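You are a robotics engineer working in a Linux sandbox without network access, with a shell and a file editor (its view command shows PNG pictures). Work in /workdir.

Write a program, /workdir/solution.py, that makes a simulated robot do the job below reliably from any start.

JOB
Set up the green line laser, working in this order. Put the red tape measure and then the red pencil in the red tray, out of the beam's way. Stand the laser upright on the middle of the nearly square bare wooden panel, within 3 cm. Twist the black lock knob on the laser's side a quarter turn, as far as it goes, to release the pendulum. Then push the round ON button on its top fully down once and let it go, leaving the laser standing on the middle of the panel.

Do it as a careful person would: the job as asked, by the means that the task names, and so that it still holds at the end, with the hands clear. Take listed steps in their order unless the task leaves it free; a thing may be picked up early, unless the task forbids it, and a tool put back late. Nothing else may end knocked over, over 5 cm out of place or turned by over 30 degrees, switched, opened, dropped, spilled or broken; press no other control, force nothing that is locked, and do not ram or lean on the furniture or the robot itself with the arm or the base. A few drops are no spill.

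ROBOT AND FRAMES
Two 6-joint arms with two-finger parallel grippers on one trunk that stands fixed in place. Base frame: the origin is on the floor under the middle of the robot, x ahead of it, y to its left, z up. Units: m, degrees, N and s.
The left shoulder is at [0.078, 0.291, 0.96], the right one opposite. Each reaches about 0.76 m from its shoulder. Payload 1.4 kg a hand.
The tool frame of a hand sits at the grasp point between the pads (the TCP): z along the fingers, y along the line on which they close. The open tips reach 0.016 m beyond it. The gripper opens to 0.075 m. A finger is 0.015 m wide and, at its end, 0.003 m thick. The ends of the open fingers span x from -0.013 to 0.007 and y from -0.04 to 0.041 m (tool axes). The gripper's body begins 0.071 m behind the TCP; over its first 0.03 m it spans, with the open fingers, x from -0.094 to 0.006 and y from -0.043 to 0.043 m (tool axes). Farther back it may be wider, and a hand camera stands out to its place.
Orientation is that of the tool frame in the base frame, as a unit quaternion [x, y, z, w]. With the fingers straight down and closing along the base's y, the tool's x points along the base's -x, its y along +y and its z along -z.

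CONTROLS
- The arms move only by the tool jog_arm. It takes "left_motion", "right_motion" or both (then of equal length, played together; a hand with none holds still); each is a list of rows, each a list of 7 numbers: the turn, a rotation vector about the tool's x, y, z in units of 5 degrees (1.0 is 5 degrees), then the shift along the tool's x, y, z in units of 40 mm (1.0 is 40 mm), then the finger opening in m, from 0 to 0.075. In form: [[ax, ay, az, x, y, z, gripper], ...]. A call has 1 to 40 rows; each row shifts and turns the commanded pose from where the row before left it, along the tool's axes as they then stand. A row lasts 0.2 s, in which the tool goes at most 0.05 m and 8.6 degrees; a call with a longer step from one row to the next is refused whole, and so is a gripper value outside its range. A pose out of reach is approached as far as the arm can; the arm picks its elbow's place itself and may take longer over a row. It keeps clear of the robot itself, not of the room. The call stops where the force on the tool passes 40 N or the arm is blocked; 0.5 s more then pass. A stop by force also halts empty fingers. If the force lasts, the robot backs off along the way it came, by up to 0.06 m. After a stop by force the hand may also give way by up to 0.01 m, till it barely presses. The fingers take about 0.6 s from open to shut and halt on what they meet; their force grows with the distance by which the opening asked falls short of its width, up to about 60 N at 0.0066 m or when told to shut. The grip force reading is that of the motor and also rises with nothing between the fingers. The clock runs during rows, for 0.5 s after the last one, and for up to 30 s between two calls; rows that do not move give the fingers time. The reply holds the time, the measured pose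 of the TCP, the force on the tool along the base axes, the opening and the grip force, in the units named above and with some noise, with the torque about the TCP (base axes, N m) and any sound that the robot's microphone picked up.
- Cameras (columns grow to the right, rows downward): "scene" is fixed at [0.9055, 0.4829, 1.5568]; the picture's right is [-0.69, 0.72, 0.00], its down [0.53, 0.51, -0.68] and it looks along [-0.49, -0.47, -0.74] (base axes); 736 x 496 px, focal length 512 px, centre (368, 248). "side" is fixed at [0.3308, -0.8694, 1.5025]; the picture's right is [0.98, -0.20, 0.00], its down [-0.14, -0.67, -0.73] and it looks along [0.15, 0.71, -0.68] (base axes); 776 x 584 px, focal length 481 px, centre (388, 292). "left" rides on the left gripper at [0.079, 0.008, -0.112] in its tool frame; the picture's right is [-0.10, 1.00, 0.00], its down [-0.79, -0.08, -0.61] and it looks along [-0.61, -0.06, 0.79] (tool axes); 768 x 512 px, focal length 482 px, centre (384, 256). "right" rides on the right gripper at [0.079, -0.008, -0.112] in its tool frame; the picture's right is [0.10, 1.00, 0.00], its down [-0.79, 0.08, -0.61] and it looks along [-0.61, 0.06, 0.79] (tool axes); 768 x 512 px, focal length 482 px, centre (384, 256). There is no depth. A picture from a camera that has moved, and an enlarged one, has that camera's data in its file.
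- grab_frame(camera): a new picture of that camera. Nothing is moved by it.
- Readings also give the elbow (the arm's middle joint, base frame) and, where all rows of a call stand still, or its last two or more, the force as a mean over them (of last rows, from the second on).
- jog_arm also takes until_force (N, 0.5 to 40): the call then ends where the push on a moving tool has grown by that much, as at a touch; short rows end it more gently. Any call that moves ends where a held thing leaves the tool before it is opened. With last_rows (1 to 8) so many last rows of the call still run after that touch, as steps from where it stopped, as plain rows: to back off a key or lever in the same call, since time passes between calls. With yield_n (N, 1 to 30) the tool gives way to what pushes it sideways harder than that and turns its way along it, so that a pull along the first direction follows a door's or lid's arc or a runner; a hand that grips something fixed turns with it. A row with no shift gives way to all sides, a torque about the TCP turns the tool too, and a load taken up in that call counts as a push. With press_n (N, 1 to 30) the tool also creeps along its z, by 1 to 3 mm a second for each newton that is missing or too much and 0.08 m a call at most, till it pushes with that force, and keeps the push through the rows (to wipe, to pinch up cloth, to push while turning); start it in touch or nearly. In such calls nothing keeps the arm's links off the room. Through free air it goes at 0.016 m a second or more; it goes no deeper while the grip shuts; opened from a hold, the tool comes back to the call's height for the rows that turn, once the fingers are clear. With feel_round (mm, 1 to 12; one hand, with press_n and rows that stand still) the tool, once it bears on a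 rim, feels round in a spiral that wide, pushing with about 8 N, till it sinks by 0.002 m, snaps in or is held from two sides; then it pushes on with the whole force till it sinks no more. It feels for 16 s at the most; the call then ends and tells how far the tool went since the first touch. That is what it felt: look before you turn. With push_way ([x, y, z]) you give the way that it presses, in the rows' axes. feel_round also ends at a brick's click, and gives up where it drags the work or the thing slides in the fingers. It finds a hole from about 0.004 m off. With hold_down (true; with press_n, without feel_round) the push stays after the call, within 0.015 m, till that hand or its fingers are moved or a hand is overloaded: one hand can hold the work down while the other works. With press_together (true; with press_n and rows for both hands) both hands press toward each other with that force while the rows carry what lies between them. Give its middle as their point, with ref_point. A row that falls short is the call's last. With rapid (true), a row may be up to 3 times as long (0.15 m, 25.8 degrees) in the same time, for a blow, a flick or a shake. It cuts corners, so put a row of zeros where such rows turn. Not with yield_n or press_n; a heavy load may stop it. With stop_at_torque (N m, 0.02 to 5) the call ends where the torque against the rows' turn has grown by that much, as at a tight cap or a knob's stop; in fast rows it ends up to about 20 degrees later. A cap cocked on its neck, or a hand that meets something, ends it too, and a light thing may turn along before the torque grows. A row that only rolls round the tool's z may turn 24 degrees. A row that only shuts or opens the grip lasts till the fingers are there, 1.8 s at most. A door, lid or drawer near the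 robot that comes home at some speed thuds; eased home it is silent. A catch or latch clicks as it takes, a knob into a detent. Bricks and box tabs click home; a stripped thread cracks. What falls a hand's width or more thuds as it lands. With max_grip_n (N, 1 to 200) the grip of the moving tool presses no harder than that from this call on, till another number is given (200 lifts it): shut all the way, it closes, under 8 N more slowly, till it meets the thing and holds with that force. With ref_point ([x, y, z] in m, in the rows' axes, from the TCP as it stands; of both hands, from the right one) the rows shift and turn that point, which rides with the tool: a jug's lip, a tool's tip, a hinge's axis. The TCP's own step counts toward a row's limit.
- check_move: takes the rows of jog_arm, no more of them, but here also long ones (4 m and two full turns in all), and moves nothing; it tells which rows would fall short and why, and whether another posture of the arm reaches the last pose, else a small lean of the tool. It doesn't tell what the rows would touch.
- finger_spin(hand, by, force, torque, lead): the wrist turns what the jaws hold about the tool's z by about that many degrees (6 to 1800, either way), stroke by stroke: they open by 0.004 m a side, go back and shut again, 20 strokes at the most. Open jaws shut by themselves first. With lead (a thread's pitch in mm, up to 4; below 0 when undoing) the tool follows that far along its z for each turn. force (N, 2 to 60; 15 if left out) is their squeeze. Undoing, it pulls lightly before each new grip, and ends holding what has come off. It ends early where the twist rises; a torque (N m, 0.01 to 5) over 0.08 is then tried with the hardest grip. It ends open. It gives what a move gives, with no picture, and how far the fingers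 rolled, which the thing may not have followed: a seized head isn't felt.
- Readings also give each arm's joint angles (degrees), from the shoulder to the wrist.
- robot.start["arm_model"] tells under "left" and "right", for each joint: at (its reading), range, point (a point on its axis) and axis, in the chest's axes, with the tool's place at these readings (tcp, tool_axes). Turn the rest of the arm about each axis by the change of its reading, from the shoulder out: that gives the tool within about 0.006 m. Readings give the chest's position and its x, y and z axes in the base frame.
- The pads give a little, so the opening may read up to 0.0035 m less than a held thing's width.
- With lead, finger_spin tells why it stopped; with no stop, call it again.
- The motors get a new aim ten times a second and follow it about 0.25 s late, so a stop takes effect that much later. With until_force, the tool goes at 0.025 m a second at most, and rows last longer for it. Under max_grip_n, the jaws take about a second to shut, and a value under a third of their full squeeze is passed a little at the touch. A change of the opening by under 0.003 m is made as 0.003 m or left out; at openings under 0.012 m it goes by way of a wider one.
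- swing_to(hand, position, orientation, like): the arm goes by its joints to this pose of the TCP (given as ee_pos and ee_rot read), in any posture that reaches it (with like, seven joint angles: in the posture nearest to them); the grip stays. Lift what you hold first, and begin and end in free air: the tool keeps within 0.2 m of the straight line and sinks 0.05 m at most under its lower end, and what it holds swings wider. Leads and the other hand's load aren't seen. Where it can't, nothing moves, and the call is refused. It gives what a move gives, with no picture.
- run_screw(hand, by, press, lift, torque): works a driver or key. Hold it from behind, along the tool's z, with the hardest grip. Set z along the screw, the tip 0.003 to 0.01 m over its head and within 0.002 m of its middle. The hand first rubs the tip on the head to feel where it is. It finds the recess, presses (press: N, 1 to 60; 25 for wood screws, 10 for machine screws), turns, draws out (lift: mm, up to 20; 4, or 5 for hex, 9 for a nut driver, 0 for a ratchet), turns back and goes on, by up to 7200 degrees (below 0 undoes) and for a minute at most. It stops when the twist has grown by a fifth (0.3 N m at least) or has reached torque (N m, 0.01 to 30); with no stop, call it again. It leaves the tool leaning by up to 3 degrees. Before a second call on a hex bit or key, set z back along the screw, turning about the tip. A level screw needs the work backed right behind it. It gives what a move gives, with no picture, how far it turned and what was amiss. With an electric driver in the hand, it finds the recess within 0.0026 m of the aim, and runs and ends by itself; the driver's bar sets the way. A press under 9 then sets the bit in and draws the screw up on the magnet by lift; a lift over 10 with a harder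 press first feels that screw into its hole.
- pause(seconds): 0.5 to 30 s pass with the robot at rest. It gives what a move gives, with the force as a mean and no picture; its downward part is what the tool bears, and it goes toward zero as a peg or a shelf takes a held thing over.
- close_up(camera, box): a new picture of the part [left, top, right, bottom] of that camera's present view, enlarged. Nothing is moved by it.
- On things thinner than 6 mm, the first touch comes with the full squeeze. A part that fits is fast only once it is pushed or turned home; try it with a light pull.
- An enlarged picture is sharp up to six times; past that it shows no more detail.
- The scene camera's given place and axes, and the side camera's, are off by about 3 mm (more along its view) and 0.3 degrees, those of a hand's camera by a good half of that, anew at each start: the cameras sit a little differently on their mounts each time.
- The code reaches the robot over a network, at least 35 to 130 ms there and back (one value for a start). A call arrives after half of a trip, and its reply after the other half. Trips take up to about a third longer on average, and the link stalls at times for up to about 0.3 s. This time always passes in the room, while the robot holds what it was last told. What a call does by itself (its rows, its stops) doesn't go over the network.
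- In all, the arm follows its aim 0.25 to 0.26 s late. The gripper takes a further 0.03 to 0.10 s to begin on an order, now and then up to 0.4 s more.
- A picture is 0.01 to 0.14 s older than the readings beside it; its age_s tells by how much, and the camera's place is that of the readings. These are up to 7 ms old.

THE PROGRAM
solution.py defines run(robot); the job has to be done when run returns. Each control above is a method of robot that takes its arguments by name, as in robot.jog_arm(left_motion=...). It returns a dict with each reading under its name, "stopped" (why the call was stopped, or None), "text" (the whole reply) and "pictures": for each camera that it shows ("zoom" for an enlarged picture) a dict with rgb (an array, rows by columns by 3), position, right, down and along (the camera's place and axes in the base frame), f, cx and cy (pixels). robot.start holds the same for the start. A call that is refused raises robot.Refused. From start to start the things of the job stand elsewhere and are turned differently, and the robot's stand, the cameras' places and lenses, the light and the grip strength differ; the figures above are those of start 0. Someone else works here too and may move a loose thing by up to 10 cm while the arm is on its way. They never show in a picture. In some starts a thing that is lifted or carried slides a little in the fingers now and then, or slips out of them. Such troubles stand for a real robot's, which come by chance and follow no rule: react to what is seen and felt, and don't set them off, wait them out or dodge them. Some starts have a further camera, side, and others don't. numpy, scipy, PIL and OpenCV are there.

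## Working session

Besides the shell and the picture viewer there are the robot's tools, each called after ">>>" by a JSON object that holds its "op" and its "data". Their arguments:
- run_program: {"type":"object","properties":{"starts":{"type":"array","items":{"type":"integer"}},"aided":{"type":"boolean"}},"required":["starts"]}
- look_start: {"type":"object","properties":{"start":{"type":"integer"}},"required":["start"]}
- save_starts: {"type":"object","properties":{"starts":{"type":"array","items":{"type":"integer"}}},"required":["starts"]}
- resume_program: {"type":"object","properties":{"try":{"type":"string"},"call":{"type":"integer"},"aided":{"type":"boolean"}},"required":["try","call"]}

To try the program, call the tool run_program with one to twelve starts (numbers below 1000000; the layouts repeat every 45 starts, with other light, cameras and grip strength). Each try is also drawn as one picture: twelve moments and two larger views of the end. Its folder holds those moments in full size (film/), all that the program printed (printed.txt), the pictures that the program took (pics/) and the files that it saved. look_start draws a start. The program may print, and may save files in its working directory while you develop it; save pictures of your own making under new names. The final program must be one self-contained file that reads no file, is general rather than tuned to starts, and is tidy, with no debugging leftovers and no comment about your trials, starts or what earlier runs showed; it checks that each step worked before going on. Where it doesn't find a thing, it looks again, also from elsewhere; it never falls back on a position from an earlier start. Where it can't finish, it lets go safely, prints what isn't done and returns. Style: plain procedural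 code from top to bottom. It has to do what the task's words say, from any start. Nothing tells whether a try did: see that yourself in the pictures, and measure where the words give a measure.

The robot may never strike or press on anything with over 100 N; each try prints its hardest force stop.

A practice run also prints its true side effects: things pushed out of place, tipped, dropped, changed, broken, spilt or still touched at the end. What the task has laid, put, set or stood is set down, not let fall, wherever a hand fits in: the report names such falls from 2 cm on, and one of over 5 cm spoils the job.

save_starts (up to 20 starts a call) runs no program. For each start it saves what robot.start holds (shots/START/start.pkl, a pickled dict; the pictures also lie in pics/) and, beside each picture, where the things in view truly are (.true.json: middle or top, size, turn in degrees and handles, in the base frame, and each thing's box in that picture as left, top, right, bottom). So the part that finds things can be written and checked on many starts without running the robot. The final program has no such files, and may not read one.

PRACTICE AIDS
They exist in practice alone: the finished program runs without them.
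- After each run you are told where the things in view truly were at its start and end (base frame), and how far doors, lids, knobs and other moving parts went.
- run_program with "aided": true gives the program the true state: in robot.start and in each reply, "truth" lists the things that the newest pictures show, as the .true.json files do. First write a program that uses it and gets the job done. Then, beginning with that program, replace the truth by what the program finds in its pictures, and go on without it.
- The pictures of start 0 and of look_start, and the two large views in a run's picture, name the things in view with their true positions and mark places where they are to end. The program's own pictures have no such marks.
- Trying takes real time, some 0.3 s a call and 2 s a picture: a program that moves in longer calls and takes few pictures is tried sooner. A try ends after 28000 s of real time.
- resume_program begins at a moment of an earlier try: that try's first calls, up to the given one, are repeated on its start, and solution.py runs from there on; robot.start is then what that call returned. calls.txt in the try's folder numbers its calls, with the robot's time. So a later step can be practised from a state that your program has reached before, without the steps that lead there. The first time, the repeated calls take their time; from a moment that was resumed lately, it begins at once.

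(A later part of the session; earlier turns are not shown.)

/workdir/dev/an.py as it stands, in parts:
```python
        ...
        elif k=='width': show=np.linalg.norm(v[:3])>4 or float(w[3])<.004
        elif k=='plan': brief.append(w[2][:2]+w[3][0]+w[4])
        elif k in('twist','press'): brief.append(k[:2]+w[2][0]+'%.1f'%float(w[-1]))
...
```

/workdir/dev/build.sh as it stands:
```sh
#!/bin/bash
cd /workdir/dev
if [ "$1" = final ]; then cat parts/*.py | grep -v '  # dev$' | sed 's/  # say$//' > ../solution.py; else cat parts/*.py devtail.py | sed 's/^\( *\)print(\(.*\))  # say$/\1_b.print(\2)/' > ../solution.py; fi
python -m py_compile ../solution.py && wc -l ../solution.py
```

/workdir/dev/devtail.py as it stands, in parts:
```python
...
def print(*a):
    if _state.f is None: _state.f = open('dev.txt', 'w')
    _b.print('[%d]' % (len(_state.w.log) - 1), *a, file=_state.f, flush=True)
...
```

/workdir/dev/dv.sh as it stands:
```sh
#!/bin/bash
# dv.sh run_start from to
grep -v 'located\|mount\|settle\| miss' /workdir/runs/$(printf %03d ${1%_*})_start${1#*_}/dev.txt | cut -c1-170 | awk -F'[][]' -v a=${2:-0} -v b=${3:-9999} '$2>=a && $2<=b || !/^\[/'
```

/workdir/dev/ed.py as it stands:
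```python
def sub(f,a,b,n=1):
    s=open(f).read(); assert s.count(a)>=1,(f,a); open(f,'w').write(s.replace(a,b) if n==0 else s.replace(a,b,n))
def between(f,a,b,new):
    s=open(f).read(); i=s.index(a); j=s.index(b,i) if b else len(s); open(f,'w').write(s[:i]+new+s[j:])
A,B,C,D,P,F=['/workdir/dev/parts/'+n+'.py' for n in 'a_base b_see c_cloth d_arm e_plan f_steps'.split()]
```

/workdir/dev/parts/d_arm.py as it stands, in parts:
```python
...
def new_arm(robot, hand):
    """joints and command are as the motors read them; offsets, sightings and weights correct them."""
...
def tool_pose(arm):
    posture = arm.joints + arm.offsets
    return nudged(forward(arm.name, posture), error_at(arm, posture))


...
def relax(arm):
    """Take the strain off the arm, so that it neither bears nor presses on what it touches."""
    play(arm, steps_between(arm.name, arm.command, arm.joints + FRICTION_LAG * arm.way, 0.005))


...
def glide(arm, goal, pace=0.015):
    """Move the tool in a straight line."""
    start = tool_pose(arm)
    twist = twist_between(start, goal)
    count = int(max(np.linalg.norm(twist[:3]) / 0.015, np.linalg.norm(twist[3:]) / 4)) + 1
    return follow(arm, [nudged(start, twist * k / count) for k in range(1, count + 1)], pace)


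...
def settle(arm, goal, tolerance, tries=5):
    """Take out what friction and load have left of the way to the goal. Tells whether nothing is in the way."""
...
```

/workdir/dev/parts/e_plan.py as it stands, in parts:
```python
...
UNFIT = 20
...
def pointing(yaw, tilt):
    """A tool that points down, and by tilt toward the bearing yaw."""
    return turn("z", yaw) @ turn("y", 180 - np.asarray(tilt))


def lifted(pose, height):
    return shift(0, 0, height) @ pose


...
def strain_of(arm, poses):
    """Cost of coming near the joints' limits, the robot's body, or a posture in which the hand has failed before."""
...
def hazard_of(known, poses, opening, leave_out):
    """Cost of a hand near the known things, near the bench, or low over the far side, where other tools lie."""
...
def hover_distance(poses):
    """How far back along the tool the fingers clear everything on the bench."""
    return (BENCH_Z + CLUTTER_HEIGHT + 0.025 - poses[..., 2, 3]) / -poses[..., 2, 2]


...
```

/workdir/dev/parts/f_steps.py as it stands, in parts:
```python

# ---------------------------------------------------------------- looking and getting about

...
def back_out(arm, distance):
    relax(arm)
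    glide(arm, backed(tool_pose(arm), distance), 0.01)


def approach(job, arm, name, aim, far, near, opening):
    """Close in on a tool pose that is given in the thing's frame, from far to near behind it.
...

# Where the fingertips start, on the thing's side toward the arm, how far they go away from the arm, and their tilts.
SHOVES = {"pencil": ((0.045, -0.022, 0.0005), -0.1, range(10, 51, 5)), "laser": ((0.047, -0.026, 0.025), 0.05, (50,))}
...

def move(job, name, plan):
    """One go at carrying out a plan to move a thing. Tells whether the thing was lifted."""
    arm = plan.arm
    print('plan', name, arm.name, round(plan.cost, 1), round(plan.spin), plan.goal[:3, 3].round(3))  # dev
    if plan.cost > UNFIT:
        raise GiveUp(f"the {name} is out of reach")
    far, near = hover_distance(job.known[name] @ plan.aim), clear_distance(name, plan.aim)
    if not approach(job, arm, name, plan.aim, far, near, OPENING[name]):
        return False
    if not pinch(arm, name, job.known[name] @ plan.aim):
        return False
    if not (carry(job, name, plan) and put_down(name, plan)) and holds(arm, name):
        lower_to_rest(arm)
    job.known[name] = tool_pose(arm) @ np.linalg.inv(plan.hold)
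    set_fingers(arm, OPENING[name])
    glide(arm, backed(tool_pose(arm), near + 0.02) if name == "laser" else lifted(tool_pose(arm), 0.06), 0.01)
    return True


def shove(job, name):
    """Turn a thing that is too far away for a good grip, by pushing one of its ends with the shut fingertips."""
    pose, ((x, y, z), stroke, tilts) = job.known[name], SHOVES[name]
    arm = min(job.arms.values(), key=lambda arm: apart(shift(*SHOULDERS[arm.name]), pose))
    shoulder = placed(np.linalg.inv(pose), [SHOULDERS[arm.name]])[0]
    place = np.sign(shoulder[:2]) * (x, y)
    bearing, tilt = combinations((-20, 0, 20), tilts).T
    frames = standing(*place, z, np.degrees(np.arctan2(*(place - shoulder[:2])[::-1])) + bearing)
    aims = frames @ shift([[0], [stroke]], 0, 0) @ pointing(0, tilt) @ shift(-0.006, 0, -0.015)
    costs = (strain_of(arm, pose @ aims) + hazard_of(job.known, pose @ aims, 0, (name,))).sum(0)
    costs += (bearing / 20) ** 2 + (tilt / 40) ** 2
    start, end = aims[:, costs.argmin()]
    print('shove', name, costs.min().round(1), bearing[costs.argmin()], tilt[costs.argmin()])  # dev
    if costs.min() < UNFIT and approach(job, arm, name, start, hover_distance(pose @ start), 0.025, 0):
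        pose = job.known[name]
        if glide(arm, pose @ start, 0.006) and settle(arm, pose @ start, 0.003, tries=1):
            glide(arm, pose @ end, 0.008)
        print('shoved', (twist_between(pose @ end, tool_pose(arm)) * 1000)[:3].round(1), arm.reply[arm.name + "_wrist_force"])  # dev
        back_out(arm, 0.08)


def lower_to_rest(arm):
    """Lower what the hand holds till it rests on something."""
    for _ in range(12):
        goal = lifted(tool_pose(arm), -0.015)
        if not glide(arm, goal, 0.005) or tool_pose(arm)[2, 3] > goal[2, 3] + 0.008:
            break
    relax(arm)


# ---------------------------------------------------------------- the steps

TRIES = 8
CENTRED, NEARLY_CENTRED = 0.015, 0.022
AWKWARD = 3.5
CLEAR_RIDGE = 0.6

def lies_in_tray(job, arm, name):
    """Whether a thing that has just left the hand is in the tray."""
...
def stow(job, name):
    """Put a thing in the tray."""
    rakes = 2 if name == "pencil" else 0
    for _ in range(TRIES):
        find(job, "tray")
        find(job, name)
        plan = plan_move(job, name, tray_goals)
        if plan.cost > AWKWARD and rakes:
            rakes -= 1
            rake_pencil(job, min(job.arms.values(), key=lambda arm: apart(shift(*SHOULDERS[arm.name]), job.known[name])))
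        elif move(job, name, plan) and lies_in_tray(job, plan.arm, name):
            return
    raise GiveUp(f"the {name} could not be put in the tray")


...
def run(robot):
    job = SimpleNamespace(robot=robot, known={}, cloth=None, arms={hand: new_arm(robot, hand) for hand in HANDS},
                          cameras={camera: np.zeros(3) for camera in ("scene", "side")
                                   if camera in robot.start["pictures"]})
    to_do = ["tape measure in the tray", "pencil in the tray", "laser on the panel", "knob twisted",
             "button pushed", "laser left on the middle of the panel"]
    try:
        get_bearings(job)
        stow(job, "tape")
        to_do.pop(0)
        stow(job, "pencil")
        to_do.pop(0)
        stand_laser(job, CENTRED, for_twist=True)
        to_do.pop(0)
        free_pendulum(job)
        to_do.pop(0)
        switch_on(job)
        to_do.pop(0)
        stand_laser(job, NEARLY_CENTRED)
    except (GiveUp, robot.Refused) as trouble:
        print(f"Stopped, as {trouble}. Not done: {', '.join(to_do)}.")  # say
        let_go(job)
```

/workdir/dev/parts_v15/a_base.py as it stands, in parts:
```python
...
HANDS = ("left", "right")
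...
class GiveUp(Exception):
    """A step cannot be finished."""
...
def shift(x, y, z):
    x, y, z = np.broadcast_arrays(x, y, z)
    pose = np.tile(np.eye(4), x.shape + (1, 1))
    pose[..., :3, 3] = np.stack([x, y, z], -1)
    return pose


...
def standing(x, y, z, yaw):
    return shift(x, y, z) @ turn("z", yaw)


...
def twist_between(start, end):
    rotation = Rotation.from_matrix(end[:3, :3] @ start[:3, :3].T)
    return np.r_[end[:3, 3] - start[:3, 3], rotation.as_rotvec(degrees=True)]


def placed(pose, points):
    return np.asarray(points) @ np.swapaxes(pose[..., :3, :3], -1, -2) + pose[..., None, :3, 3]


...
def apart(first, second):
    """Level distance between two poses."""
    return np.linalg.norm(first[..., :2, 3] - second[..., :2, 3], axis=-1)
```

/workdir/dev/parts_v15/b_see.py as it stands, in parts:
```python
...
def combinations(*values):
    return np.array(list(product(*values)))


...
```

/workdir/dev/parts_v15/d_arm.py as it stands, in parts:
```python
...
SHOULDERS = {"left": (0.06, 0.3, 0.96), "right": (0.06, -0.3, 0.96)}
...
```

```bash
cd /workdir/dev; cat > e2.py <<'EOF'
from ed import *
between(F,'def shove','def lower_to_rest','')
sub(F,'def move(job, name, plan):','''def shove(job, name):
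    """Turn a thing that is too far for a good grip by pushing one end with the shut fingers. Tells whether it was tried."""
    pose, ((x, y, z), stroke, tilts) = job.known[name], SHOVES[name]
    arm = min(job.arms.values(), key=lambda arm: apart(shift(*SHOULDERS[arm.name]), pose))
    shoulder = placed(np.linalg.inv(pose), [SHOULDERS[arm.name]])[0, :2]
    place = np.sign(shoulder) * (x, y)
    bearing, tilt = combinations((-20, 0, 20), tilts).T
    frames = standing(*place, z, np.degrees(np.arctan2(*(place - shoulder)[::-1])) + bearing)
    aims = frames @ shift([[0], [stroke]], 0, 0) @ pointing(0, tilt) @ shift(-0.006, 0, -0.015)
    costs = (strain_of(arm, pose @ aims) + hazard_of(job.known, pose @ aims, 0, (name,))).sum(0)
    costs += (bearing / 20) ** 2 + (tilt / 40) ** 2
    start, end = aims[:, costs.argmin()]
    print('shove', name, costs.min().round(1), bearing[costs.argmin()], tilt[costs.argmin()])  # dev
    if costs.min() > UNFIT or np.linalg.norm(shoulder) < 0.45:
        return False
    if approach(job, arm, name, start, hover_distance(pose @ start), 0.025, 0):
        job.shoves[name] -= 1
        pose = job.known[name]
        if glide(arm, pose @ start, 0.006) and settle(arm, pose @ start, 0.003, tries=1):
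            glide(arm, pose @ end, 0.008)
        print('shoved', (twist_between(pose @ end, tool_pose(arm)) * 1000)[:3].round(1), arm.reply[arm.name + "_wrist_force"])  # dev
        back_out(arm, 0.08)
    return True


def lower_to_rest(arm):
    """Lower what the hand holds till it rests on something."""
    for _ in range(12):
        goal = lifted(tool_pose(arm), -0.015)
        if not glide(arm, goal, 0.005) or tool_pose(arm)[2, 3] > goal[2, 3] + 0.008:
            break
    relax(arm)


def move(job, name, plan):''')
s=open(F).read(); i=s.rindex('def lower_to_rest'); j=s.index('# ------',i); open(F,'w').write(s[:i]+s[j:])
sub(F,'''    if plan.cost > UNFIT:
        raise GiveUp(f"the {name} is out of reach")
''','''    if plan.taking > AWKWARD and job.shoves.get(name) and shove(job, name):
        return False
    if plan.cost > UNFIT:
        raise GiveUp(f"the {name} is out of reach")
''')
sub(F,"round(plan.cost, 1), round(plan.spin)","round(plan.cost, 1), round(plan.taking, 1), round(plan.spin)")
sub(F,'AWKWARD = 3.5\n','')
sub(F,'# Where the fingertips start','AWKWARD = 1.9\n# Where the fingertips start')
sub(F,'    rakes = 2 if name == "pencil" else 0\n','')
between(F,'        if plan.cost > AWKWARD and rakes','            return\n    raise GiveUp(f"the {name} could not be put','        if move(job, name, plan) and lies_in_tray(job, plan.arm, name):\n')
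sub(F,'''cloth=None, arms={hand: new_arm(robot, hand) for hand in HANDS},
''','''cloth=None, shoves=dict.fromkeys(SHOVES, 2),
                          arms={hand: new_arm(robot, hand) for hand in HANDS},
''')
EOF
python e2.py; ./build.sh; sed -n '/^def move/,/^def stand_laser/p' parts/f_steps.py; export OMP_NUM_THREADS=1; cat tsee.py st.py; (python tsee.py 0 60 scene > o1.txt & python tsee.py 0 60 side > o2.txt; wait); python st.py
```

```text
1493 ../solution.py
def move(job, name, plan):
    """One go at carrying out a plan to move a thing. Tells whether the thing was lifted."""
    arm = plan.arm
    print('plan', name, arm.name, round(plan.cost, 1), round(plan.taking, 1), round(plan.spin), plan.goal[:3, 3].round(3))  # dev
    if plan.taking > AWKWARD and job.shoves.get(name) and shove(job, name):
        return False
    if plan.cost > UNFIT:
        raise GiveUp(f"the {name} is out of reach")
    far, near = hover_distance(job.known[name] @ plan.aim), clear_distance(name, plan.aim)
    if not approach(job, arm, name, plan.aim, far, near, OPENING[name]):
        return False
    if not pinch(arm, name, job.known[name] @ plan.aim):
        return False
    if not (carry(job, name, plan) and put_down(name, plan)) and holds(arm, name):
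        lower_to_rest(arm)
    job.known[name] = tool_pose(arm) @ np.linalg.inv(plan.hold)
    set_fingers(arm, OPENING[name])
    glide(arm, backed(tool_pose(arm), near + 0.02) if name == "laser" else lifted(tool_pose(arm), 0.06), 0.01)
    return True


# ---------------------------------------------------------------- the steps

TRIES = 8
CENTRED, NEARLY_CENTRED = 0.015, 0.022
CLEAR_RIDGE = 0.6


def lies_in_tray(job, arm, name):
    """Whether a thing that has just left the hand is in the tray."""
    tray = job.known["tray"]
    if name == "tape":
        if not spot(job, arm, name):
            find(job, name)
        return lies_over(job.known, "tray", *job.known[name][:2, 3])
    if apart(job.known[name], tray) > 0.18:
        return False
    set_fingers(arm, OPEN)
    if ridge_in_tray(hand_view(job, arm), tray) > CLEAR_RIDGE:
        return True
    park(job)
    views = [hand_view(job, arm)] + [close_view(job, camera, "tray", tray) for camera in job.cameras]
    return any(ridge_in_tray(view, tray) > CLEAR_RIDGE for view in views) or not find_from_afar(job, name)


def stow(job, name):
    """Put a thing in the tray."""
    for _ in range(TRIES):
        find(job, "tray")
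        find(job, name)
        plan = plan_move(job, name, tray_goals)
        if move(job, name, plan) and lies_in_tray(job, plan.arm, name):
            return
    raise GiveUp(f"the {name} could not be put in the tray")


def stand_laser(job, tolerance, for_twist=False):
import sys,time
from common import load,save,montage,label,np
from lib import *
N={'tray':'coffee pod tray','panel':'bare wood panel','laser':'line laser','tape':'tape measure','pencil':"carpenter's pencil"}
for s in range(int(sys.argv[1]),int(sys.argv[2])):
    d,th=load(s); v=view_of(d['pictures'][sys.argv[3]]); known={}; o='%2d'%s; t=time.time()
    for n in N:
        f=search(v,n,known)
        if not f: o+=f' | {n} NONE'; continue
        known[n]=P=f[0][1]; e=(P[:2,3]-th[N[n]]['centre'][:2])*1000; per=THINGS[n].period
        ey=(yaw_of(P)-th[N[n]]['yaw']+per/2)%per-per/2 if n!='tape' else 0
        oth=max([m for m,p in f if apart(p,P)>0.05]+[0])
        o+=' | %.2f/%.2f %2.0f %3.0f%s'%(f[0][0],oth,np.hypot(*e),ey,' BAD' if np.hypot(*e)>28 or abs(ey)>8 else '')
    print(o,'%.1fs'%(time.time()-t),flush=True)
import re,sys,numpy as np
rows=[l for f in('o1.txt','o2.txt') for l in open(f)]
for k,n in enumerate('tray panel laser tape pencil'.split()):
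    a=[(float(m[1]),float(m[2]),l[:2],'BAD' in l.split('|')[k+1]) for l in rows for m in [re.search(r'([\d.]+)/([\d.]+)',l.split('|')[k+1])] if m]
    g=sorted(x for x in a if not x[3])
    print(n,len(a),'lowest good',[(x[0],x[2]) for x in g[:4]],'highest false',sorted([(x[1],x[2]) for x in a])[-3:],'bad',[(x[0],x[2]) for x in a if x[3]])
tray 120 lowest good [(0.68, '22'), (0.68, '33'), (0.79, '47'), (0.81, '56')] highest false [(0.0, '58'), (0.0, '59'), (0.0, '59')] bad []
panel 120 lowest good [(0.63, ' 0'), (0.67, '27'), (0.69, '50'), (0.76, ' 8')] highest false [(0.3, '33'), (0.44, '14'), (0.46, '51')] bad []
laser 120 lowest good [(0.66, ' 1'), (0.7, ' 0'), (0.72, ' 7'), (0.73, '28')] highest false [(0.0, '58'), (0.0, '59'), (0.0, '59')] bad [(0.8, ' 3')]
tape 120 lowest good [(1.0, '12'), (1.0, '57'), (1.0, '25'), (1.0, '33')] highest false [(0.55, '33'), (0.57, ' 7'), (0.64, '24')] bad []
pencil 120 lowest good [(0.52, '43'), (0.57, '17'), (0.71, '59'), (0.77, '43')] highest false [(0.27, '46'), (0.43, '16'), (0.47, '44')] bad [(0.67, '27')]
```

>>> {"op": "run_program", "data": {"starts": [117,137,155,166,149,172]}}

```text
start 117: the program ran to its end; ended at 252 s after 178 calls; force stops 0; side effects: none; picture: runs/016_start117/film.png
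truly, at the start (base frame, m): tape measure middle [0.184, -0.464, 0.737], turned 78.0 degrees; coffee pod tray middle [0.03, -0.629, 0.745], turned 146.0 degrees; carpenter's pencil middle [0.245, -0.422, 0.724], turned 131.0 degrees; line laser middle [0.427, -0.12, 0.77], turned -22.0 degrees; bare wood panel middle [0.292, -0.303, 0.729], turned 45.0 degrees; laser pendulum lock middle [0.407, -0.171, 0.778], turned to 0.0 degrees (shut 0.0, open 90.0); line laser power button middle [0.433, -0.106, 0.822], slid to -0.0 (shut 0.0, open 0.004); drywall screw middle [0.435, -0.52, 0.78], slid to 0.0 (shut 0.0, open 0.021); drywall screw middle [0.378, -0.576, 0.78], slid to 0.0 (shut 0.0, open 0.021); drywall screw middle [0.322, -0.633, 0.78], slid to 0.0 (shut 0.0, open 0.021); cordless orbital sander switch middle [0.566, -0.34, 0.786], turned to -0.0 degrees (shut 0.0, open 50.0); plasterboard screw sample middle [0.41, -0.608, 0.748], turned -135.0 degrees; drywall screw middle [0.499, -0.583, 0.759], slid to 0.021 (shut 0.0, open 0.021); battery pack test button middle [0.632, -0.448, 0.816], slid to -0.0 (shut 0.0, open 0.004); cordless orbital sander middle [0.623, -0.397, 0.779], turned -135.0 degrees; cordless orbital sander dust fan middle [0.601, -0.375, 0.742], turned to 0.0 degrees (shut 0.0, open 360.0)
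truly, at the end (base frame, m): tape measure middle [0.088, -0.625, 0.741], turned 27.0 degrees; coffee pod tray middle [0.03, -0.629, 0.745], turned 146.0 degrees; carpenter's pencil middle [0.006, -0.66, 0.728], turned 131.0 degrees; line laser middle [0.305, -0.3, 0.788], turned 166.0 degrees; bare wood panel middle [0.298, -0.3, 0.729], turned 45.0 degrees; laser pendulum lock middle [0.318, -0.248, 0.796], turned to 90.0 degrees (shut 0.0, open 90.0); line laser power button middle [0.301, -0.315, 0.84], slid to -0.0 (shut 0.0, open 0.004); drywall screw middle [0.435, -0.52, 0.78], slid to 0.0 (shut 0.0, open 0.021); drywall screw middle [0.378, -0.576, 0.78], slid to 0.0 (shut 0.0, open 0.021); drywall screw middle [0.322, -0.633, 0.78], slid to 0.0 (shut 0.0, open 0.021); plasterboard screw sample middle [0.41, -0.608, 0.748], turned -135.0 degrees; cordless orbital sander switch middle [0.566, -0.34, 0.786], turned to -0.0 degrees (shut 0.0, open 50.0); drywall screw middle [0.499, -0.583, 0.759], slid to 0.021 (shut 0.0, open 0.021); battery pack release latch middle [0.229, -0.693, 0.75], turned to -0.0 degrees (shut 0.0, open 14.0); drywall screw middle [0.385, -0.697, 0.759], slid to 0.021 (shut 0.0, open 0.021); battery pack test button middle [0.632, -0.448, 0.816], slid to -0.0 (shut 0.0, open 0.004)
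truly, parts that move: laser pendulum lock turns from 0 (shut) to 90 (open) degrees: 0 at the start, 0 to 90 on the way, 90 at the end; line laser power button slides from 0 (shut) to 4 (open) mm: -0 at the start, -0 to 4 on the way, -0 at the end; drywall screw slides from 0 (shut) to 21 (open) mm: 0 at the start, 0 to 21 on the way, 21 at the end; cordless orbital sander switch turns from 0 (shut) to 50 (open) degrees: -0 at the start, -0 to -0 on the way, -0 at the end; battery pack test button slides from 0 (shut) to 4 (open) mm: -0 at the start, -0 to -0 on the way, -0 at the end; cordless orbital sander dust fan turns from 0 (shut) to 360 (open) degrees: 0 at the start, 0 to 0 on the way, 0 at the end; battery pack release latch turns from 0 (shut) to 14 (open) degrees: -0 at the start, -0 to -0 on the way, -0 at the end; cordless drill driver trigger slides from 0 (shut) to 8 (open) mm: -0 at the start, -0 to -0 on the way, -0 at the end

start 137: the program ran to its end; ended at 278 s after 203 calls; force stops 0; side effects: none; picture: runs/016_start137/film.png
truly, at the start (base frame, m): tape measure middle [0.432, -0.211, 0.737], turned 146.0 degrees; coffee pod tray middle [0.538, -0.427, 0.745], turned 180.0 degrees; carpenter's pencil middle [0.528, -0.108, 0.724], turned -166.0 degrees; line laser middle [0.592, 0.297, 0.77], turned -20.0 degrees; bare wood panel middle [0.503, 0.056, 0.729], turned 164.0 degrees; laser pendulum lock middle [0.574, 0.246, 0.778], turned to 0.0 degrees (shut 0.0, open 90.0); line laser power button middle [0.597, 0.311, 0.822], slid to -0.0 (shut 0.0, open 0.004)
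truly, at the end (base frame, m): tape measure middle [0.594, -0.405, 0.741], turned -164.0 degrees; coffee pod tray middle [0.537, -0.43, 0.745], turned -180.0 degrees; carpenter's pencil middle [0.521, -0.456, 0.728], turned 165.0 degrees; line laser middle [0.503, 0.06, 0.788], turned -61.0 degrees; bare wood panel middle [0.503, 0.056, 0.729], turned 164.0 degrees; laser pendulum lock middle [0.455, 0.033, 0.796], turned to 90.0 degrees (shut 0.0, open 90.0); line laser power button middle [0.516, 0.067, 0.84], slid to -0.0 (shut 0.0, open 0.004)
truly, parts that move: laser pendulum lock turns from 0 (shut) to 90 (open) degrees: 0 at the start, 0 to 90 on the way, 90 at the end; line laser power button slides from 0 (shut) to 4 (open) mm: -0 at the start, -0 to 4 on the way, -0 at the end; cordless orbital sander switch turns from 0 (shut) to 50 (open) degrees: -0 at the start, -0 to -0 on the way, -0 at the end; cordless orbital sander dust fan turns from 0 (shut) to 360 (open) degrees: 0 at the start, 0 to 0 on the way, 0 at the end; drywall screw slides from 0 (shut) to 21 (open) mm: 0 at the start, 0 to 21 on the way, 0 at the end; battery pack test button slides from 0 (shut) to 4 (open) mm: -0 at the start, -0 to -0 on the way, -0 at the end; battery pack release latch turns from 0 (shut) to 14 (open) degrees: -0 at the start, -0 to -0 on the way, -0 at the end; cordless drill driver trigger slides from 0 (shut) to 8 (open) mm: -0 at the start, -0 to -0 on the way, -0 at the end

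start 155: the program ran to its end; ended at 245 s after 176 calls; force stops 0; side effects: none; picture: runs/016_start155/film.png
truly, at the start (base frame, m): tape measure middle [0.562, -0.219, 0.737], turned 82.0 degrees; coffee pod tray middle [0.551, -0.485, 0.745], turned 101.0 degrees; carpenter's pencil middle [0.467, -0.226, 0.724], turned -81.0 degrees; line laser middle [0.659, 0.135, 0.77], turned -52.0 degrees; bare wood panel middle [0.59, -0.04, 0.729], turned 180.0 degrees; laser pendulum lock middle [0.616, 0.101, 0.778], turned to 0.0 degrees (shut 0.0, open 90.0); line laser power button middle [0.671, 0.144, 0.822], slid to -0.0 (shut 0.0, open 0.004)
truly, at the end (base frame, m): tape measure middle [0.527, -0.526, 0.741], turned 100.0 degrees; coffee pod tray middle [0.55, -0.486, 0.745], turned 101.0 degrees; carpenter's pencil middle [0.565, -0.467, 0.728], turned -49.0 degrees; line laser middle [0.677, 0.127, 0.77], turned -50.0 degrees; bare wood panel middle [0.59, -0.04, 0.729], turned 180.0 degrees; laser pendulum lock middle [0.635, 0.093, 0.778], turned to 0.0 degrees (shut 0.0, open 90.0); line laser power button middle [0.689, 0.137, 0.822], slid to -0.0 (shut 0.0, open 0.004)
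truly, parts that move: laser pendulum lock turns from 0 (shut) to 90 (open) degrees: 0 at the start, 0 to 0 on the way, 0 at the end; line laser power button slides from 0 (shut) to 4 (open) mm: -0 at the start, -0 to -0 on the way, -0 at the end; cordless orbital sander switch turns from 0 (shut) to 50 (open) degrees: -0 at the start, -0 to -0 on the way, -0 at the end; cordless orbital sander dust fan turns from 0 (shut) to 360 (open) degrees: 0 at the start, 0 to 0 on the way, 0 at the end; drywall screw slides from 0 (shut) to 21 (open) mm: 0 at the start, 0 to 21 on the way, 0 at the end; battery pack test button slides from 0 (shut) to 4 (open) mm: -0 at the start, -0 to -0 on the way, -0 at the end; battery pack release latch turns from 0 (shut) to 14 (open) degrees: -0 at the start, -0 to -0 on the way, -0 at the end; cordless drill driver trigger slides from 0 (shut) to 8 (open) mm: -0 at the start, -0 to -0 on the way, -0 at the end
Stopped, as the laser could not be stood on the middle of the panel. Not done: laser on the panel, knob twisted, button pushed, laser left on the middle of the panel.

start 166: the program ran to its end; ended at 299 s after 211 calls; force stops 0; side effects: none; picture: runs/016_start166/film.png
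truly, at the start (base frame, m): tape measure middle [0.556, -0.231, 0.737], turned 108.0 degrees; coffee pod tray middle [0.52, -0.4, 0.745], turned 180.0 degrees; carpenter's pencil middle [0.483, -0.143, 0.724], turned 176.0 degrees; line laser middle [0.598, 0.302, 0.77], turned 158.0 degrees; bare wood panel middle [0.524, 0.026, 0.729], turned 106.0 degrees; laser pendulum lock middle [0.619, 0.352, 0.778], turned to 0.0 degrees (shut 0.0, open 90.0); line laser power button middle [0.592, 0.288, 0.822], slid to -0.0 (shut 0.0, open 0.004); cordless orbital sander switch middle [0.69, 0.16, 0.786], turned to -0.0 degrees (shut 0.0, open 50.0)
truly, at the end (base frame, m): tape measure middle [0.579, -0.426, 0.741], turned 79.0 degrees; coffee pod tray middle [0.52, -0.4, 0.745], turned 180.0 degrees; carpenter's pencil middle [0.511, -0.366, 0.728], turned -165.0 degrees; line laser middle [0.526, 0.025, 0.788], turned -61.0 degrees; bare wood panel middle [0.524, 0.026, 0.729], turned 106.0 degrees; laser pendulum lock middle [0.479, -0.001, 0.796], turned to 90.0 degrees (shut 0.0, open 90.0); line laser power button middle [0.539, 0.033, 0.84], slid to -0.0 (shut 0.0, open 0.004)
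truly, parts that move: laser pendulum lock turns from 0 (shut) to 90 (open) degrees: 0 at the start, 0 to 90 on the way, 90 at the end; line laser power button slides from 0 (shut) to 4 (open) mm: -0 at the start, -0 to 4 on the way, -0 at the end; cordless orbital sander switch turns from 0 (shut) to 50 (open) degrees: -0 at the start, -0 to -0 on the way, -0 at the end; cordless orbital sander dust fan turns from 0 (shut) to 360 (open) degrees: 0 at the start, 0 to 0 on the way, 0 at the end; drywall screw slides from 0 (shut) to 21 (open) mm: 0 at the start, 0 to 21 on the way, 0 at the end; battery pack test button slides from 0 (shut) to 4 (open) mm: -0 at the start, -0 to -0 on the way, -0 at the end; battery pack release latch turns from 0 (shut) to 14 (open) degrees: -0 at the start, -0 to -0 on the way, -0 at the end; cordless drill driver trigger slides from 0 (shut) to 8 (open) mm: -0 at the start, -0 to -0 on the way, -0 at the end

start 149: the program ran to its end; ended at 321 s after 228 calls; force stops 0; side effects: none; picture: runs/016_start149/film.png
truly, at the start (base frame, m): tape measure middle [0.557, -0.311, 0.737], turned -150.0 degrees; coffee pod tray middle [0.569, -0.5, 0.745], turned 171.0 degrees; carpenter's pencil middle [0.687, -0.142, 0.724], turned 81.0 degrees; line laser middle [0.574, 0.239, 0.77], turned -69.0 degrees; bare wood panel middle [0.531, 0.019, 0.729], turned -173.0 degrees; laser pendulum lock middle [0.523, 0.219, 0.778], turned to 0.0 degrees (shut 0.0, open 90.0); line laser power button middle [0.588, 0.244, 0.822], slid to -0.0 (shut 0.0, open 0.004)
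truly, at the end (base frame, m): tape measure middle [0.61, -0.485, 0.741], turned -95.0 degrees; coffee pod tray middle [0.569, -0.5, 0.745], turned 171.0 degrees; carpenter's pencil middle [0.572, -0.532, 0.728], turned -10.0 degrees; line laser middle [0.529, 0.02, 0.788], turned -62.0 degrees; bare wood panel middle [0.531, 0.019, 0.729], turned -173.0 degrees; laser pendulum lock middle [0.481, -0.005, 0.796], turned to 90.0 degrees (shut 0.0, open 90.0); line laser power button middle [0.542, 0.027, 0.84], slid to -0.0 (shut 0.0, open 0.004)
truly, parts that move: laser pendulum lock turns from 0 (shut) to 90 (open) degrees: 0 at the start, 0 to 90 on the way, 90 at the end; line laser power button slides from 0 (shut) to 4 (open) mm: -0 at the start, -0 to 4 on the way, -0 at the end; cordless orbital sander switch turns from 0 (shut) to 50 (open) degrees: -0 at the start, -0 to -0 on the way, -0 at the end; cordless orbital sander dust fan turns from 0 (shut) to 360 (open) degrees: 0 at the start, 0 to 0 on the way, 0 at the end; drywall screw slides from 0 (shut) to 21 (open) mm: 0 at the start, 0 to 21 on the way, 0 at the end; battery pack test button slides from 0 (shut) to 4 (open) mm: -0 at the start, -0 to -0 on the way, -0 at the end; battery pack release latch turns from 0 (shut) to 14 (open) degrees: -0 at the start, -0 to -0 on the way, -0 at the end; cordless drill driver trigger slides from 0 (shut) to 8 (open) mm: -0 at the start, -0 to -0 on the way, -0 at the end

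start 172: the program ran to its end; ended at 277 s after 188 calls; force stops 0; side effects: none; picture: runs/016_start172/film.png
truly, at the start (base frame, m): tape measure middle [0.517, -0.134, 0.737], turned 41.0 degrees; coffee pod tray middle [0.548, -0.436, 0.745], turned -92.0 degrees; carpenter's pencil middle [0.618, -0.192, 0.724], turned 86.0 degrees; line laser middle [0.654, 0.264, 0.77], turned -55.0 degrees; bare wood panel middle [0.519, 0.075, 0.729], turned -83.0 degrees; laser pendulum lock middle [0.61, 0.233, 0.778], turned to 0.0 degrees (shut 0.0, open 90.0); line laser power button middle [0.666, 0.272, 0.822], slid to -0.0 (shut 0.0, open 0.004)
truly, at the end (base frame, m): tape measure middle [0.52, -0.477, 0.741], turned -2.0 degrees; coffee pod tray middle [0.548, -0.436, 0.745], turned -92.0 degrees; carpenter's pencil middle [0.566, -0.424, 0.728], turned -62.0 degrees; line laser middle [0.518, 0.075, 0.788], turned -61.0 degrees; bare wood panel middle [0.519, 0.075, 0.729], turned -83.0 degrees; laser pendulum lock middle [0.47, 0.048, 0.796], turned to 90.0 degrees (shut 0.0, open 90.0); line laser power button middle [0.531, 0.082, 0.84], slid to -0.0 (shut 0.0, open 0.004)
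truly, parts that move: laser pendulum lock turns from 0 (shut) to 90 (open) degrees: 0 at the start, 0 to 90 on the way, 90 at the end; line laser power button slides from 0 (shut) to 4 (open) mm: -0 at the start, -0 to 4 on the way, -0 at the end; cordless orbital sander switch turns from 0 (shut) to 50 (open) degrees: -0 at the start, -0 to -0 on the way, -0 at the end; cordless orbital sander dust fan turns from 0 (shut) to 360 (open) degrees: 0 at the start, 0 to 0 on the way, 0 at the end; drywall screw slides from 0 (shut) to 21 (open) mm: 0 at the start, 0 to 21 on the way, 21 at the end; battery pack test button slides from 0 (shut) to 4 (open) mm: -0 at the start, -0 to -0 on the way, -0 at the end; battery pack release latch turns from 0 (shut) to 14 (open) degrees: -0 at the start, -0 to -0 on the way, -0 at the end; battery pack release latch turns from 0 (shut) to 14 (open) degrees: -0 at the start, -0 to -0 on the way, -0 at the end
```

```bash
cd /workdir/dev; sed -i "s/elif k=='plan': brief.append(w\[2\]\[:2\]+w\[3\]\[0\]+w\[4\])/elif k=='plan': brief.append(w[2][:2]+w[3][0]+w[4]+'\/'+w[5])/" an.py; python an.py 16
```

```text
== 016_start117
   [16] confirm panel f761 1.0 [ -5. -12.2 0. -0.2] [ 0.2903 -0.3042] 0.7258 45.0
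   [16] confirm laser f473 0.8 [ 2. 16.6 -1.8 -0.3] [ 0.4283 -0.1063] 0.7206 -22.3
   [16] align [[4.0, 9.0, 0.0], [5.0, 12.0, 0.0], [3.0, 15.0, 0.0], [0.0, 9.0, 0.0], [6.0, 10.0, 0.0]]
   [69] confirm pencil f2385 0.21 [ 3.6 -3.2 0. 0.7] [ 0.2545 -0.4225] 0.72 -47.6
   [98] miss [ 3.5 -2.1 -7.2 1.2 -0.4 0.2] 32
   [101] confirm laser f2385 0.67 [-0.3 15.1 -0.8 0.7] [ 0.4259 -0.1078] 0.7216 -21.3
   [104] miss [ 1.6 -2.1 8. -0.6 0.3 0.4] 29
   [110] miss [ 0.3 2. 5.9 -0.8 0.3 0.3] 29
   [115] hold 0.47 [ 2. 3.6 0.9 1.1 -0.3 0. ] 0.0698
   [123] hold 0.49 [ 1.7 1.2 0.1 0.6 -0.8 0.4] 0.0698
   [135] miss [ 1. 1.6 -8. 0.3 -0.2 0.2] 57
   tar3.6/3.0 per2.5/1.2 r1.00 c219 lar2.7/0.3 c4 twl1.3 -44 45 c4 prr0.0 pT/-4.3 p1/-4.8 L7.1 c4
== 016_start137
   [16] align [[-3.0, -3.0, 0.0], [-4.0, -1.0, 0.0], [-5.0, -3.0, 0.0], [-4.0, -4.0, 0.0], [-3.0, -2.0, 0.0]]
   [103] shove laser 1.7 0 50
   [106] confirm laser f482 0.43 [-1.4 2.5 -2.2 0.4] [0.5856 0.2995] 0.7198 -18.8
   [121] shoved [-4. 3.2 -0.4] [-1.8, 1.2, 1.2]
   [126] confirm laser f3096 0.77 [ 24.3 -0.3 2.7 -20.7] [0.6106 0.2995] 0.7226 -40.2
   [160] miss [-16.4 -11.8 10.7 -2.5 -0.6 -2. ] 26
   tar0.9/0.4 per0.6/0.3 r1.00 c255 lal13.3/12.3 c266 lal0.8/0.5 c4 twr0.2 -44 46 c3 prl0.9 pT/-3.2 p1/-3.4 L5.6 c3
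== 016_start149
   [14] align [[-7.0, 2.0, 0.0], [-2.0, -4.0, 0.0], [0.0, -7.0, 0.0], [-3.0, -4.0, 0.0], [-3.0, -3.0, 0.0]]
   [51] confirm tape f482 0.0 [ 0. -0. 0. 0.] [ 0.5596 -0.317 ] 0.72 29.5
   [53] failure noted
   [55] confirm tape f2799 0.0 [ 0. -0. 0. 0.] [ 0.5596 -0.317 ] 0.72 29.5
   [86] shove pencil 1.5 0 40
   [99] shoved [7.9 0.6 2.8] [6.1, 1.2, -2.2]
   [103] confirm pencil f2799 0.0 [ 0. -0. 0. 0.] [ 0.6887 -0.159 ] 0.72 79.6
   [145] pinch failed [ -2.4 -3.3 -49.8]
   [147] failure noted
   [184] miss [ 3.6 4.4 -4.6 -1. -0.5 -0.5] 26
   tar0.8/0.3 tar1.3/0.8 per32.1/6.5 per1.2/0.5 r0.99 c222 lal0.4/0.1 c222 lal0.6/0.3 c3 twr0.2 -45 45 c1 prl1.1 pT/-3.2 p1/-3.8 L4.6 c1
== 016_start155
   [14] align [[-5.0, 1.0, 0.0], [-2.0, 5.0, 0.0], [0.0, 7.0, 0.0], [-1.0, 4.0, 0.0], [-3.0, 4.0, 0.0]]
   [51] confirm tape f482 0.0 [ 0. -0. 0. 0.] [ 0.5563 -0.2238] 0.72 81.0
   [53] failure noted
   [55] confirm tape f3371 0.0 [0. 0. 0. 0.] [ 0.5563 -0.2238] 0.72 81.0
   [115] confirm laser f482 0.61 [ 8. 8.5 -2.7 2.6] [0.6623 0.1403] 0.7188 -49.6
   [118] confirm laser f482 0.19 [10.3 11.1 2. 4.2] [0.6726 0.1513] 0.7207 -45.4
   [120] failure noted
   [126] confirm laser f482 0.6 [ 9.1 9.4 -3.3 2.7] [0.6636 0.1407] 0.7185 -49.5
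   [129] confirm laser f482 0.22 [11.4 8.2 2.2 -3.3] [0.675 0.1489] 0.7208 -52.8
   [131] failure noted
   [134] confirm laser f3394 0.86 [-9.2 -9.2 3.2 -2.7] [0.6544 0.1315] 0.7217 -52.2
   [137] confirm laser f482 0.29 [11.5 8. -3.5 5.5] [0.6659 0.1395] 0.7182 -46.7
   [137] failure noted
   [140] shove laser 1.8 0 50
   [143] miss [-11.9 13.1 4.7 -1.8 -0.4 -2.4] 25
   [143] confirm laser f482 0.4 [-1.4 0.4 -1.6 -0.6] [0.6529 0.1322] 0.7198 -52.7
   [143] failure noted
   [146] shove laser 2.3 0 50
   [149] confirm laser f482 0.34 [-0.3 0.1 -1.7 -0.4] [0.654 0.1318] 0.7197 -52.6
   [149] failure noted
   [152] shove laser 2.9 0 50
   [155] miss [-9.7 10.6 0.9 -1.5 -1. -1.7] 27
   [155] confirm laser f482 0.34 [-2.3 0.5 -1.4 -0.5] [0.6519 0.1324] 0.7199 -52.7
   [155] failure noted
   [158] shove laser 2.9 -20 50
   [161] confirm laser f482 0.33 [-0.3 -1.9 -3.3 -0.9] [0.6541 0.1298] 0.7183 -53.0
   [161] failure noted
   [164] shove laser 3.0 20 50
   [167] confirm laser f482 0.43 [-2.6 1.3 -0.4 -0.2] [0.6516 0.1332] 0.7209 -52.4
   [170] confirm laser f482 0.51 [13.1 -4.2 -0.7 1.2] [0.6647 0.129 ] 0.7202 -51.2
   [173] confirm laser f482 0.31 [26.9 -9.6 1.5 7.1] [0.6916 0.1194] 0.7218 -44.1
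   [175] failure noted
   tar0.2/0.1 tar0.8/0.3 per1.2/0.6 r1.00 c186 lal1.6/1.3 c186 lal2.6/1.8 c186 lal3.0/1.9 c186 lal3.9/2.4 c186 lal3.9/2.4 c186 lal3.9/2.4 c186 lal4.0/2.4 c186 lal3.9/2.4
== 016_start166
   [16] confirm pencil f634 0.7 [ 1. 0.7 0. -0.1] [ 0.4881 -0.1492] 0.72 -3.9
   [16] align [[-1.0, -1.0, 0.0], [-3.0, -2.0, 0.0], [-4.0, -1.0, 0.0], [-4.0, -0.0, 0.0], [-3.0, -3.0, 0.0]]
   [120] hold 0.43 [ 0.3 -6. -15.4 -5.4 0.6 1.7] 0.0697
   tar1.2/0.7 per0.5/0.3 r1.00 c290 lal3.8/0.6 c5 lar0.9/0.5 c5 twr0.2 -45 45 c6 prl1.0 pT/-3.3 p1/-3.7 L5.0 c6
== 016_start172
   [14] align [[4.0, -3.0, 0.0], [6.0, -6.0, 0.0], [4.0, -3.0, 0.0], [2.0, -1.0, 0.0], [2.0, 0.0, 0.0]]
   [66] shove pencil 0.6 0 30
   [78] shoved [6.5 0.5 2.6] [4.6, 0.9, -1.6]
   [82] confirm pencil f2432 0.94 [-51.3 6.6 0. -26.7] [ 0.5656 -0.1894] 0.72 59.6
   tar0.5/0.4 per4.9/2.7 per1.4/0.5 r1.00 c232 lal0.5/0.4 c1 twr0.1 -45 45 c2 prl0.6 pT/-3.1 p1/-4.0 L6.2 c2
```

```bash
cd /workdir/dev; ./dv.sh 16_155 105 180; grep -n 'located\| miss\|mount' ../runs/016_start155/dev.txt | awk -F'[][]' '$2<45 || $2>108' | head -60; cat mv.py; python mv.py 3 600 '../runs/016_start155/v11[258]*laser*' '../runs/016_start155/v143*' '../runs/016_start155/v17[03]*'
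```

```text
[109] ridge 1.0
[111] confirm panel f1920 1.0 [-0. -0.  0. -0.] [ 0.5838 -0.0407] 0.7225 -0.1
[112] confirm laser f3394 0.87 [-0.   0.1 -0.1 -0.1] [0.6543 0.1317] 0.7215 -52.2
[112] off centre 0.1863
[112] plan laser left 1.6 1.3 -30 [ 0.584 -0.041  0.738]
[115] confirm laser f482 0.61 [ 8.   8.5 -2.7  2.6] [0.6623 0.1403] 0.7188 -49.6
[118] confirm laser f482 0.19 [10.3 11.1  2.   4.2] [0.6726 0.1513] 0.7207 -45.4
[120] failure noted
[122] confirm panel f1920 1.0 [ 0.  0.  0. -0.] [ 0.5838 -0.0407] 0.7225 -0.1
[123] confirm laser f3394 0.87 [-7.9 -8.9  3.1 -2.6] [0.6544 0.1313] 0.7218 -52.2
[123] off centre 0.186
[123] plan laser left 2.6 1.8 -30 [ 0.584 -0.041  0.738]
[126] confirm laser f482 0.6 [ 9.1  9.4 -3.3  2.7] [0.6636 0.1407] 0.7185 -49.5
[129] confirm laser f482 0.22 [11.4  8.2  2.2 -3.3] [0.675  0.1489] 0.7208 -52.8
[131] failure noted
[133] confirm panel f1920 1.0 [-0. -0.  0.  0.] [ 0.5838 -0.0407] 0.7226 -0.1
[134] confirm laser f3394 0.86 [-9.2 -9.2  3.2 -2.7] [0.6544 0.1315] 0.7217 -52.2
[134] off centre 0.1861
[134] plan laser left 3.0 1.9 -60 [ 0.584 -0.041  0.738]
[137] confirm laser f482 0.29 [11.5  8.  -3.5  5.5] [0.6659 0.1395] 0.7182 -46.7
[137] failure noted
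[139] confirm panel f1920 1.0 [ 0. -0.  0. -0.] [ 0.5838 -0.0407] 0.7224 -0.1
[140] confirm laser f3394 0.86 [-0.1  0.3 -0.3  0.1] [0.6543 0.1318] 0.7214 -52.1
[140] off centre 0.1864
[140] plan laser left 3.9 2.4 -60 [ 0.584 -0.041  0.738]
[140] shove laser 1.8 0 50
[143] confirm laser f482 0.4 [-1.4  0.4 -1.6 -0.6] [0.6529 0.1322] 0.7198 -52.7
[143] failure noted
[145] confirm panel f1920 1.0 [0. 0. 0. 0.] [ 0.5838 -0.0407] 0.7226 -0.1
[146] confirm laser f3394 0.87 [ 0.  0. -0. -0.] [0.6543 0.1318] 0.7214 -52.2
[146] off centre 0.1864
[146] plan laser left 3.9 2.4 -60 [ 0.584 -0.041  0.738]
[146] shove laser 2.3 0 50
[149] confirm laser f482 0.34 [-0.3  0.1 -1.7 -0.4] [0.654  0.1318] 0.7197 -52.6
[149] failure noted
[151] confirm panel f1920 1.0 [-0. -0.  0. -0.] [ 0.5838 -0.0408] 0.7226 -0.1
[152] confirm laser f3394 0.87 [-0.1  0.1 -0.1 -0. ] [0.6542 0.1319] 0.7213 -52.2
[152] off centre 0.1865
[152] plan laser left 3.9 2.4 -60 [ 0.584 -0.041  0.738]
[152] shove laser 2.9 0 50
[155] confirm laser f482 0.34 [-2.3  0.5 -1.4 -0.5] [0.6519 0.1324] 0.7199 -52.7
[155] failure noted
[157] confirm panel f1920 1.0 [-0.  0.  0.  0.] [ 0.5838 -0.0407] 0.7226 -0.1
[158] confirm laser f3394 0.87 [ 0.1 -0.3  0.2  0.1] [0.6544 0.1316] 0.7216 -52.1
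[158] off centre 0.1863
[158] plan laser left 4.0 2.4 -60 [ 0.584 -0.041  0.738]
[158] shove laser 2.9 -20 50
[161] confirm laser f482 0.33 [-0.3 -1.9 -3.3 -0.9] [0.6541 0.1298] 0.7183 -53.0
[161] failure noted
[163] confirm panel f1920 1.0 [ 0. -0.  0. -0.] [ 0.5838 -0.0407] 0.7225 -0.1
[164] confirm laser f3394 0.87 [-0.1  0.3 -0.3 -0.1] [0.6542 0.1319] 0.7213 -52.2
[164] off centre 0.1865
[164] plan laser left 3.9 2.4 -60 [ 0.584 -0.041  0.738]
[164] shove laser 3.0 20 50
[167] confirm laser f482 0.43 [-2.6  1.3 -0.4 -0.2] [0.6516 0.1332] 0.7209 -52.4
[170] confirm laser f482 0.51 [13.1 -4.2 -0.7  1.2] [0.6647 0.129 ] 0.7202 -51.2
[173] confirm laser f482 0.31 [26.9 -9.6  1.5  7.1] [0.6916 0.1194] 0.7218 -44.1
[175] failure noted
17:[27]   mount [-1.5   0.75 -0.75]
18:[27]   located 41 of 50
19:[27]   miss [-4.8  3.1 -1.3  0.5  0.7  0. ] 41
20:[30]   mount [-1.5  1.  -1.5]
21:[33]   mount [-1.5  1.  -1.5]
22:[33]   located 266 of 278
23:[33]   miss [-2.1 -1.7  2.4  0.  -0.4 -0.2] 266
24:[37]   mount [-0.5   1.25 -3.  ]
25:[37]   located 89 of 96
26:[37]   miss [-7.1 -3.4  2.3 -0.2 -3.4 -1.4] 89
27:[40]   mount [-0.5  1.5 -3. ]
28:[40]   located 92 of 103
29:[40]   miss [-0.3  0.6  0.6 -0.4  0.3 -0.1] 92
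30:[43]   mount [-0.5  1.5 -3. ]
31:[43]   located 120 of 142
32:[43]   miss [-0.6  0.   1.7 -0.4  0.  -0.1] 120
97:[109]   mount [-0.5  1.5 -3. ]
103:[115]   mount [-1.5  1.  -1.5]
104:[115]   located 96 of 99
105:[115]   miss [-1.3 -0.7 -2.6  0.2 -0.1 -0.1] 96
107:[118]   mount [-1.5  1.  -1.5]
108:[118]   located 102 of 105
109:[118]   miss [-0.3 -0.8 -0.2  0.  -0.1 -0.1] 102
116:[126]   mount [-1.5  1.  -1.5]
117:[126]   located 101 of 106
118:[126]   miss [ 0.2  0.8 -0.2  0.1  0.  -0.1] 101
120:[129]   mount [-1.5  1.  -1.5]
121:[129]   located 93 of 94
122:[129]   miss [-0.1 -0.3  0.2 -0.1  0.1 -0. ] 93
129:[137]   mount [-1.5  1.  -1.5]
130:[137]   located 148 of 152
131:[137]   miss [0.6 0.4 0.3 0.  0.1 0. ] 148
139:[143]   mount [-1.5  1.  -1.5]
140:[143]   located 25 of 36
141:[143]   miss [-11.9  13.1   4.7  -1.8  -0.4  -2.4] 25
149:[149]   mount [-1.5  1.  -1.5]
157:[155]   mount [-1.5  1.  -1.5]
158:[155]   located 27 of 34
159:[155]   miss [-9.7 10.6  0.9 -1.5 -1.  -1.7] 27
167:[161]   mount [-1.5  1.  -1.5]
175:[167]   mount [-1.5  1.  -1.5]
176:[167]   located 107 of 114
177:[167]   miss [ 0.9 -0.3  0.2 -0.   0.   0. ] 107
179:[170]   mount [-1.5  1.  -1.5]
180:[170]   located 55 of 61
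181:[170]   miss [ 0.5  0.3  0.2 -0.1  0.1  0.3] 55
183:[173]   mount [-1.5  1.  -1.5]
184:[173]   located 48 of 52
185:[173]   miss [-0.2  2.6  0.4  0.   0.3  0. ] 48
import sys,glob,cv2,os
from common import montage,label
fs=[f for a in sys.argv[3:] for f in sorted(glob.glob(a))]
w=int(sys.argv[2])
cv2.imwrite('/workdir/dev/z.png',montage([label(cv2.resize(cv2.imread(f),(w,w*2//3),interpolation=cv2.INTER_AREA),os.path.basename(f)[:-4]) for f in fs],int(sys.argv[1])))
```

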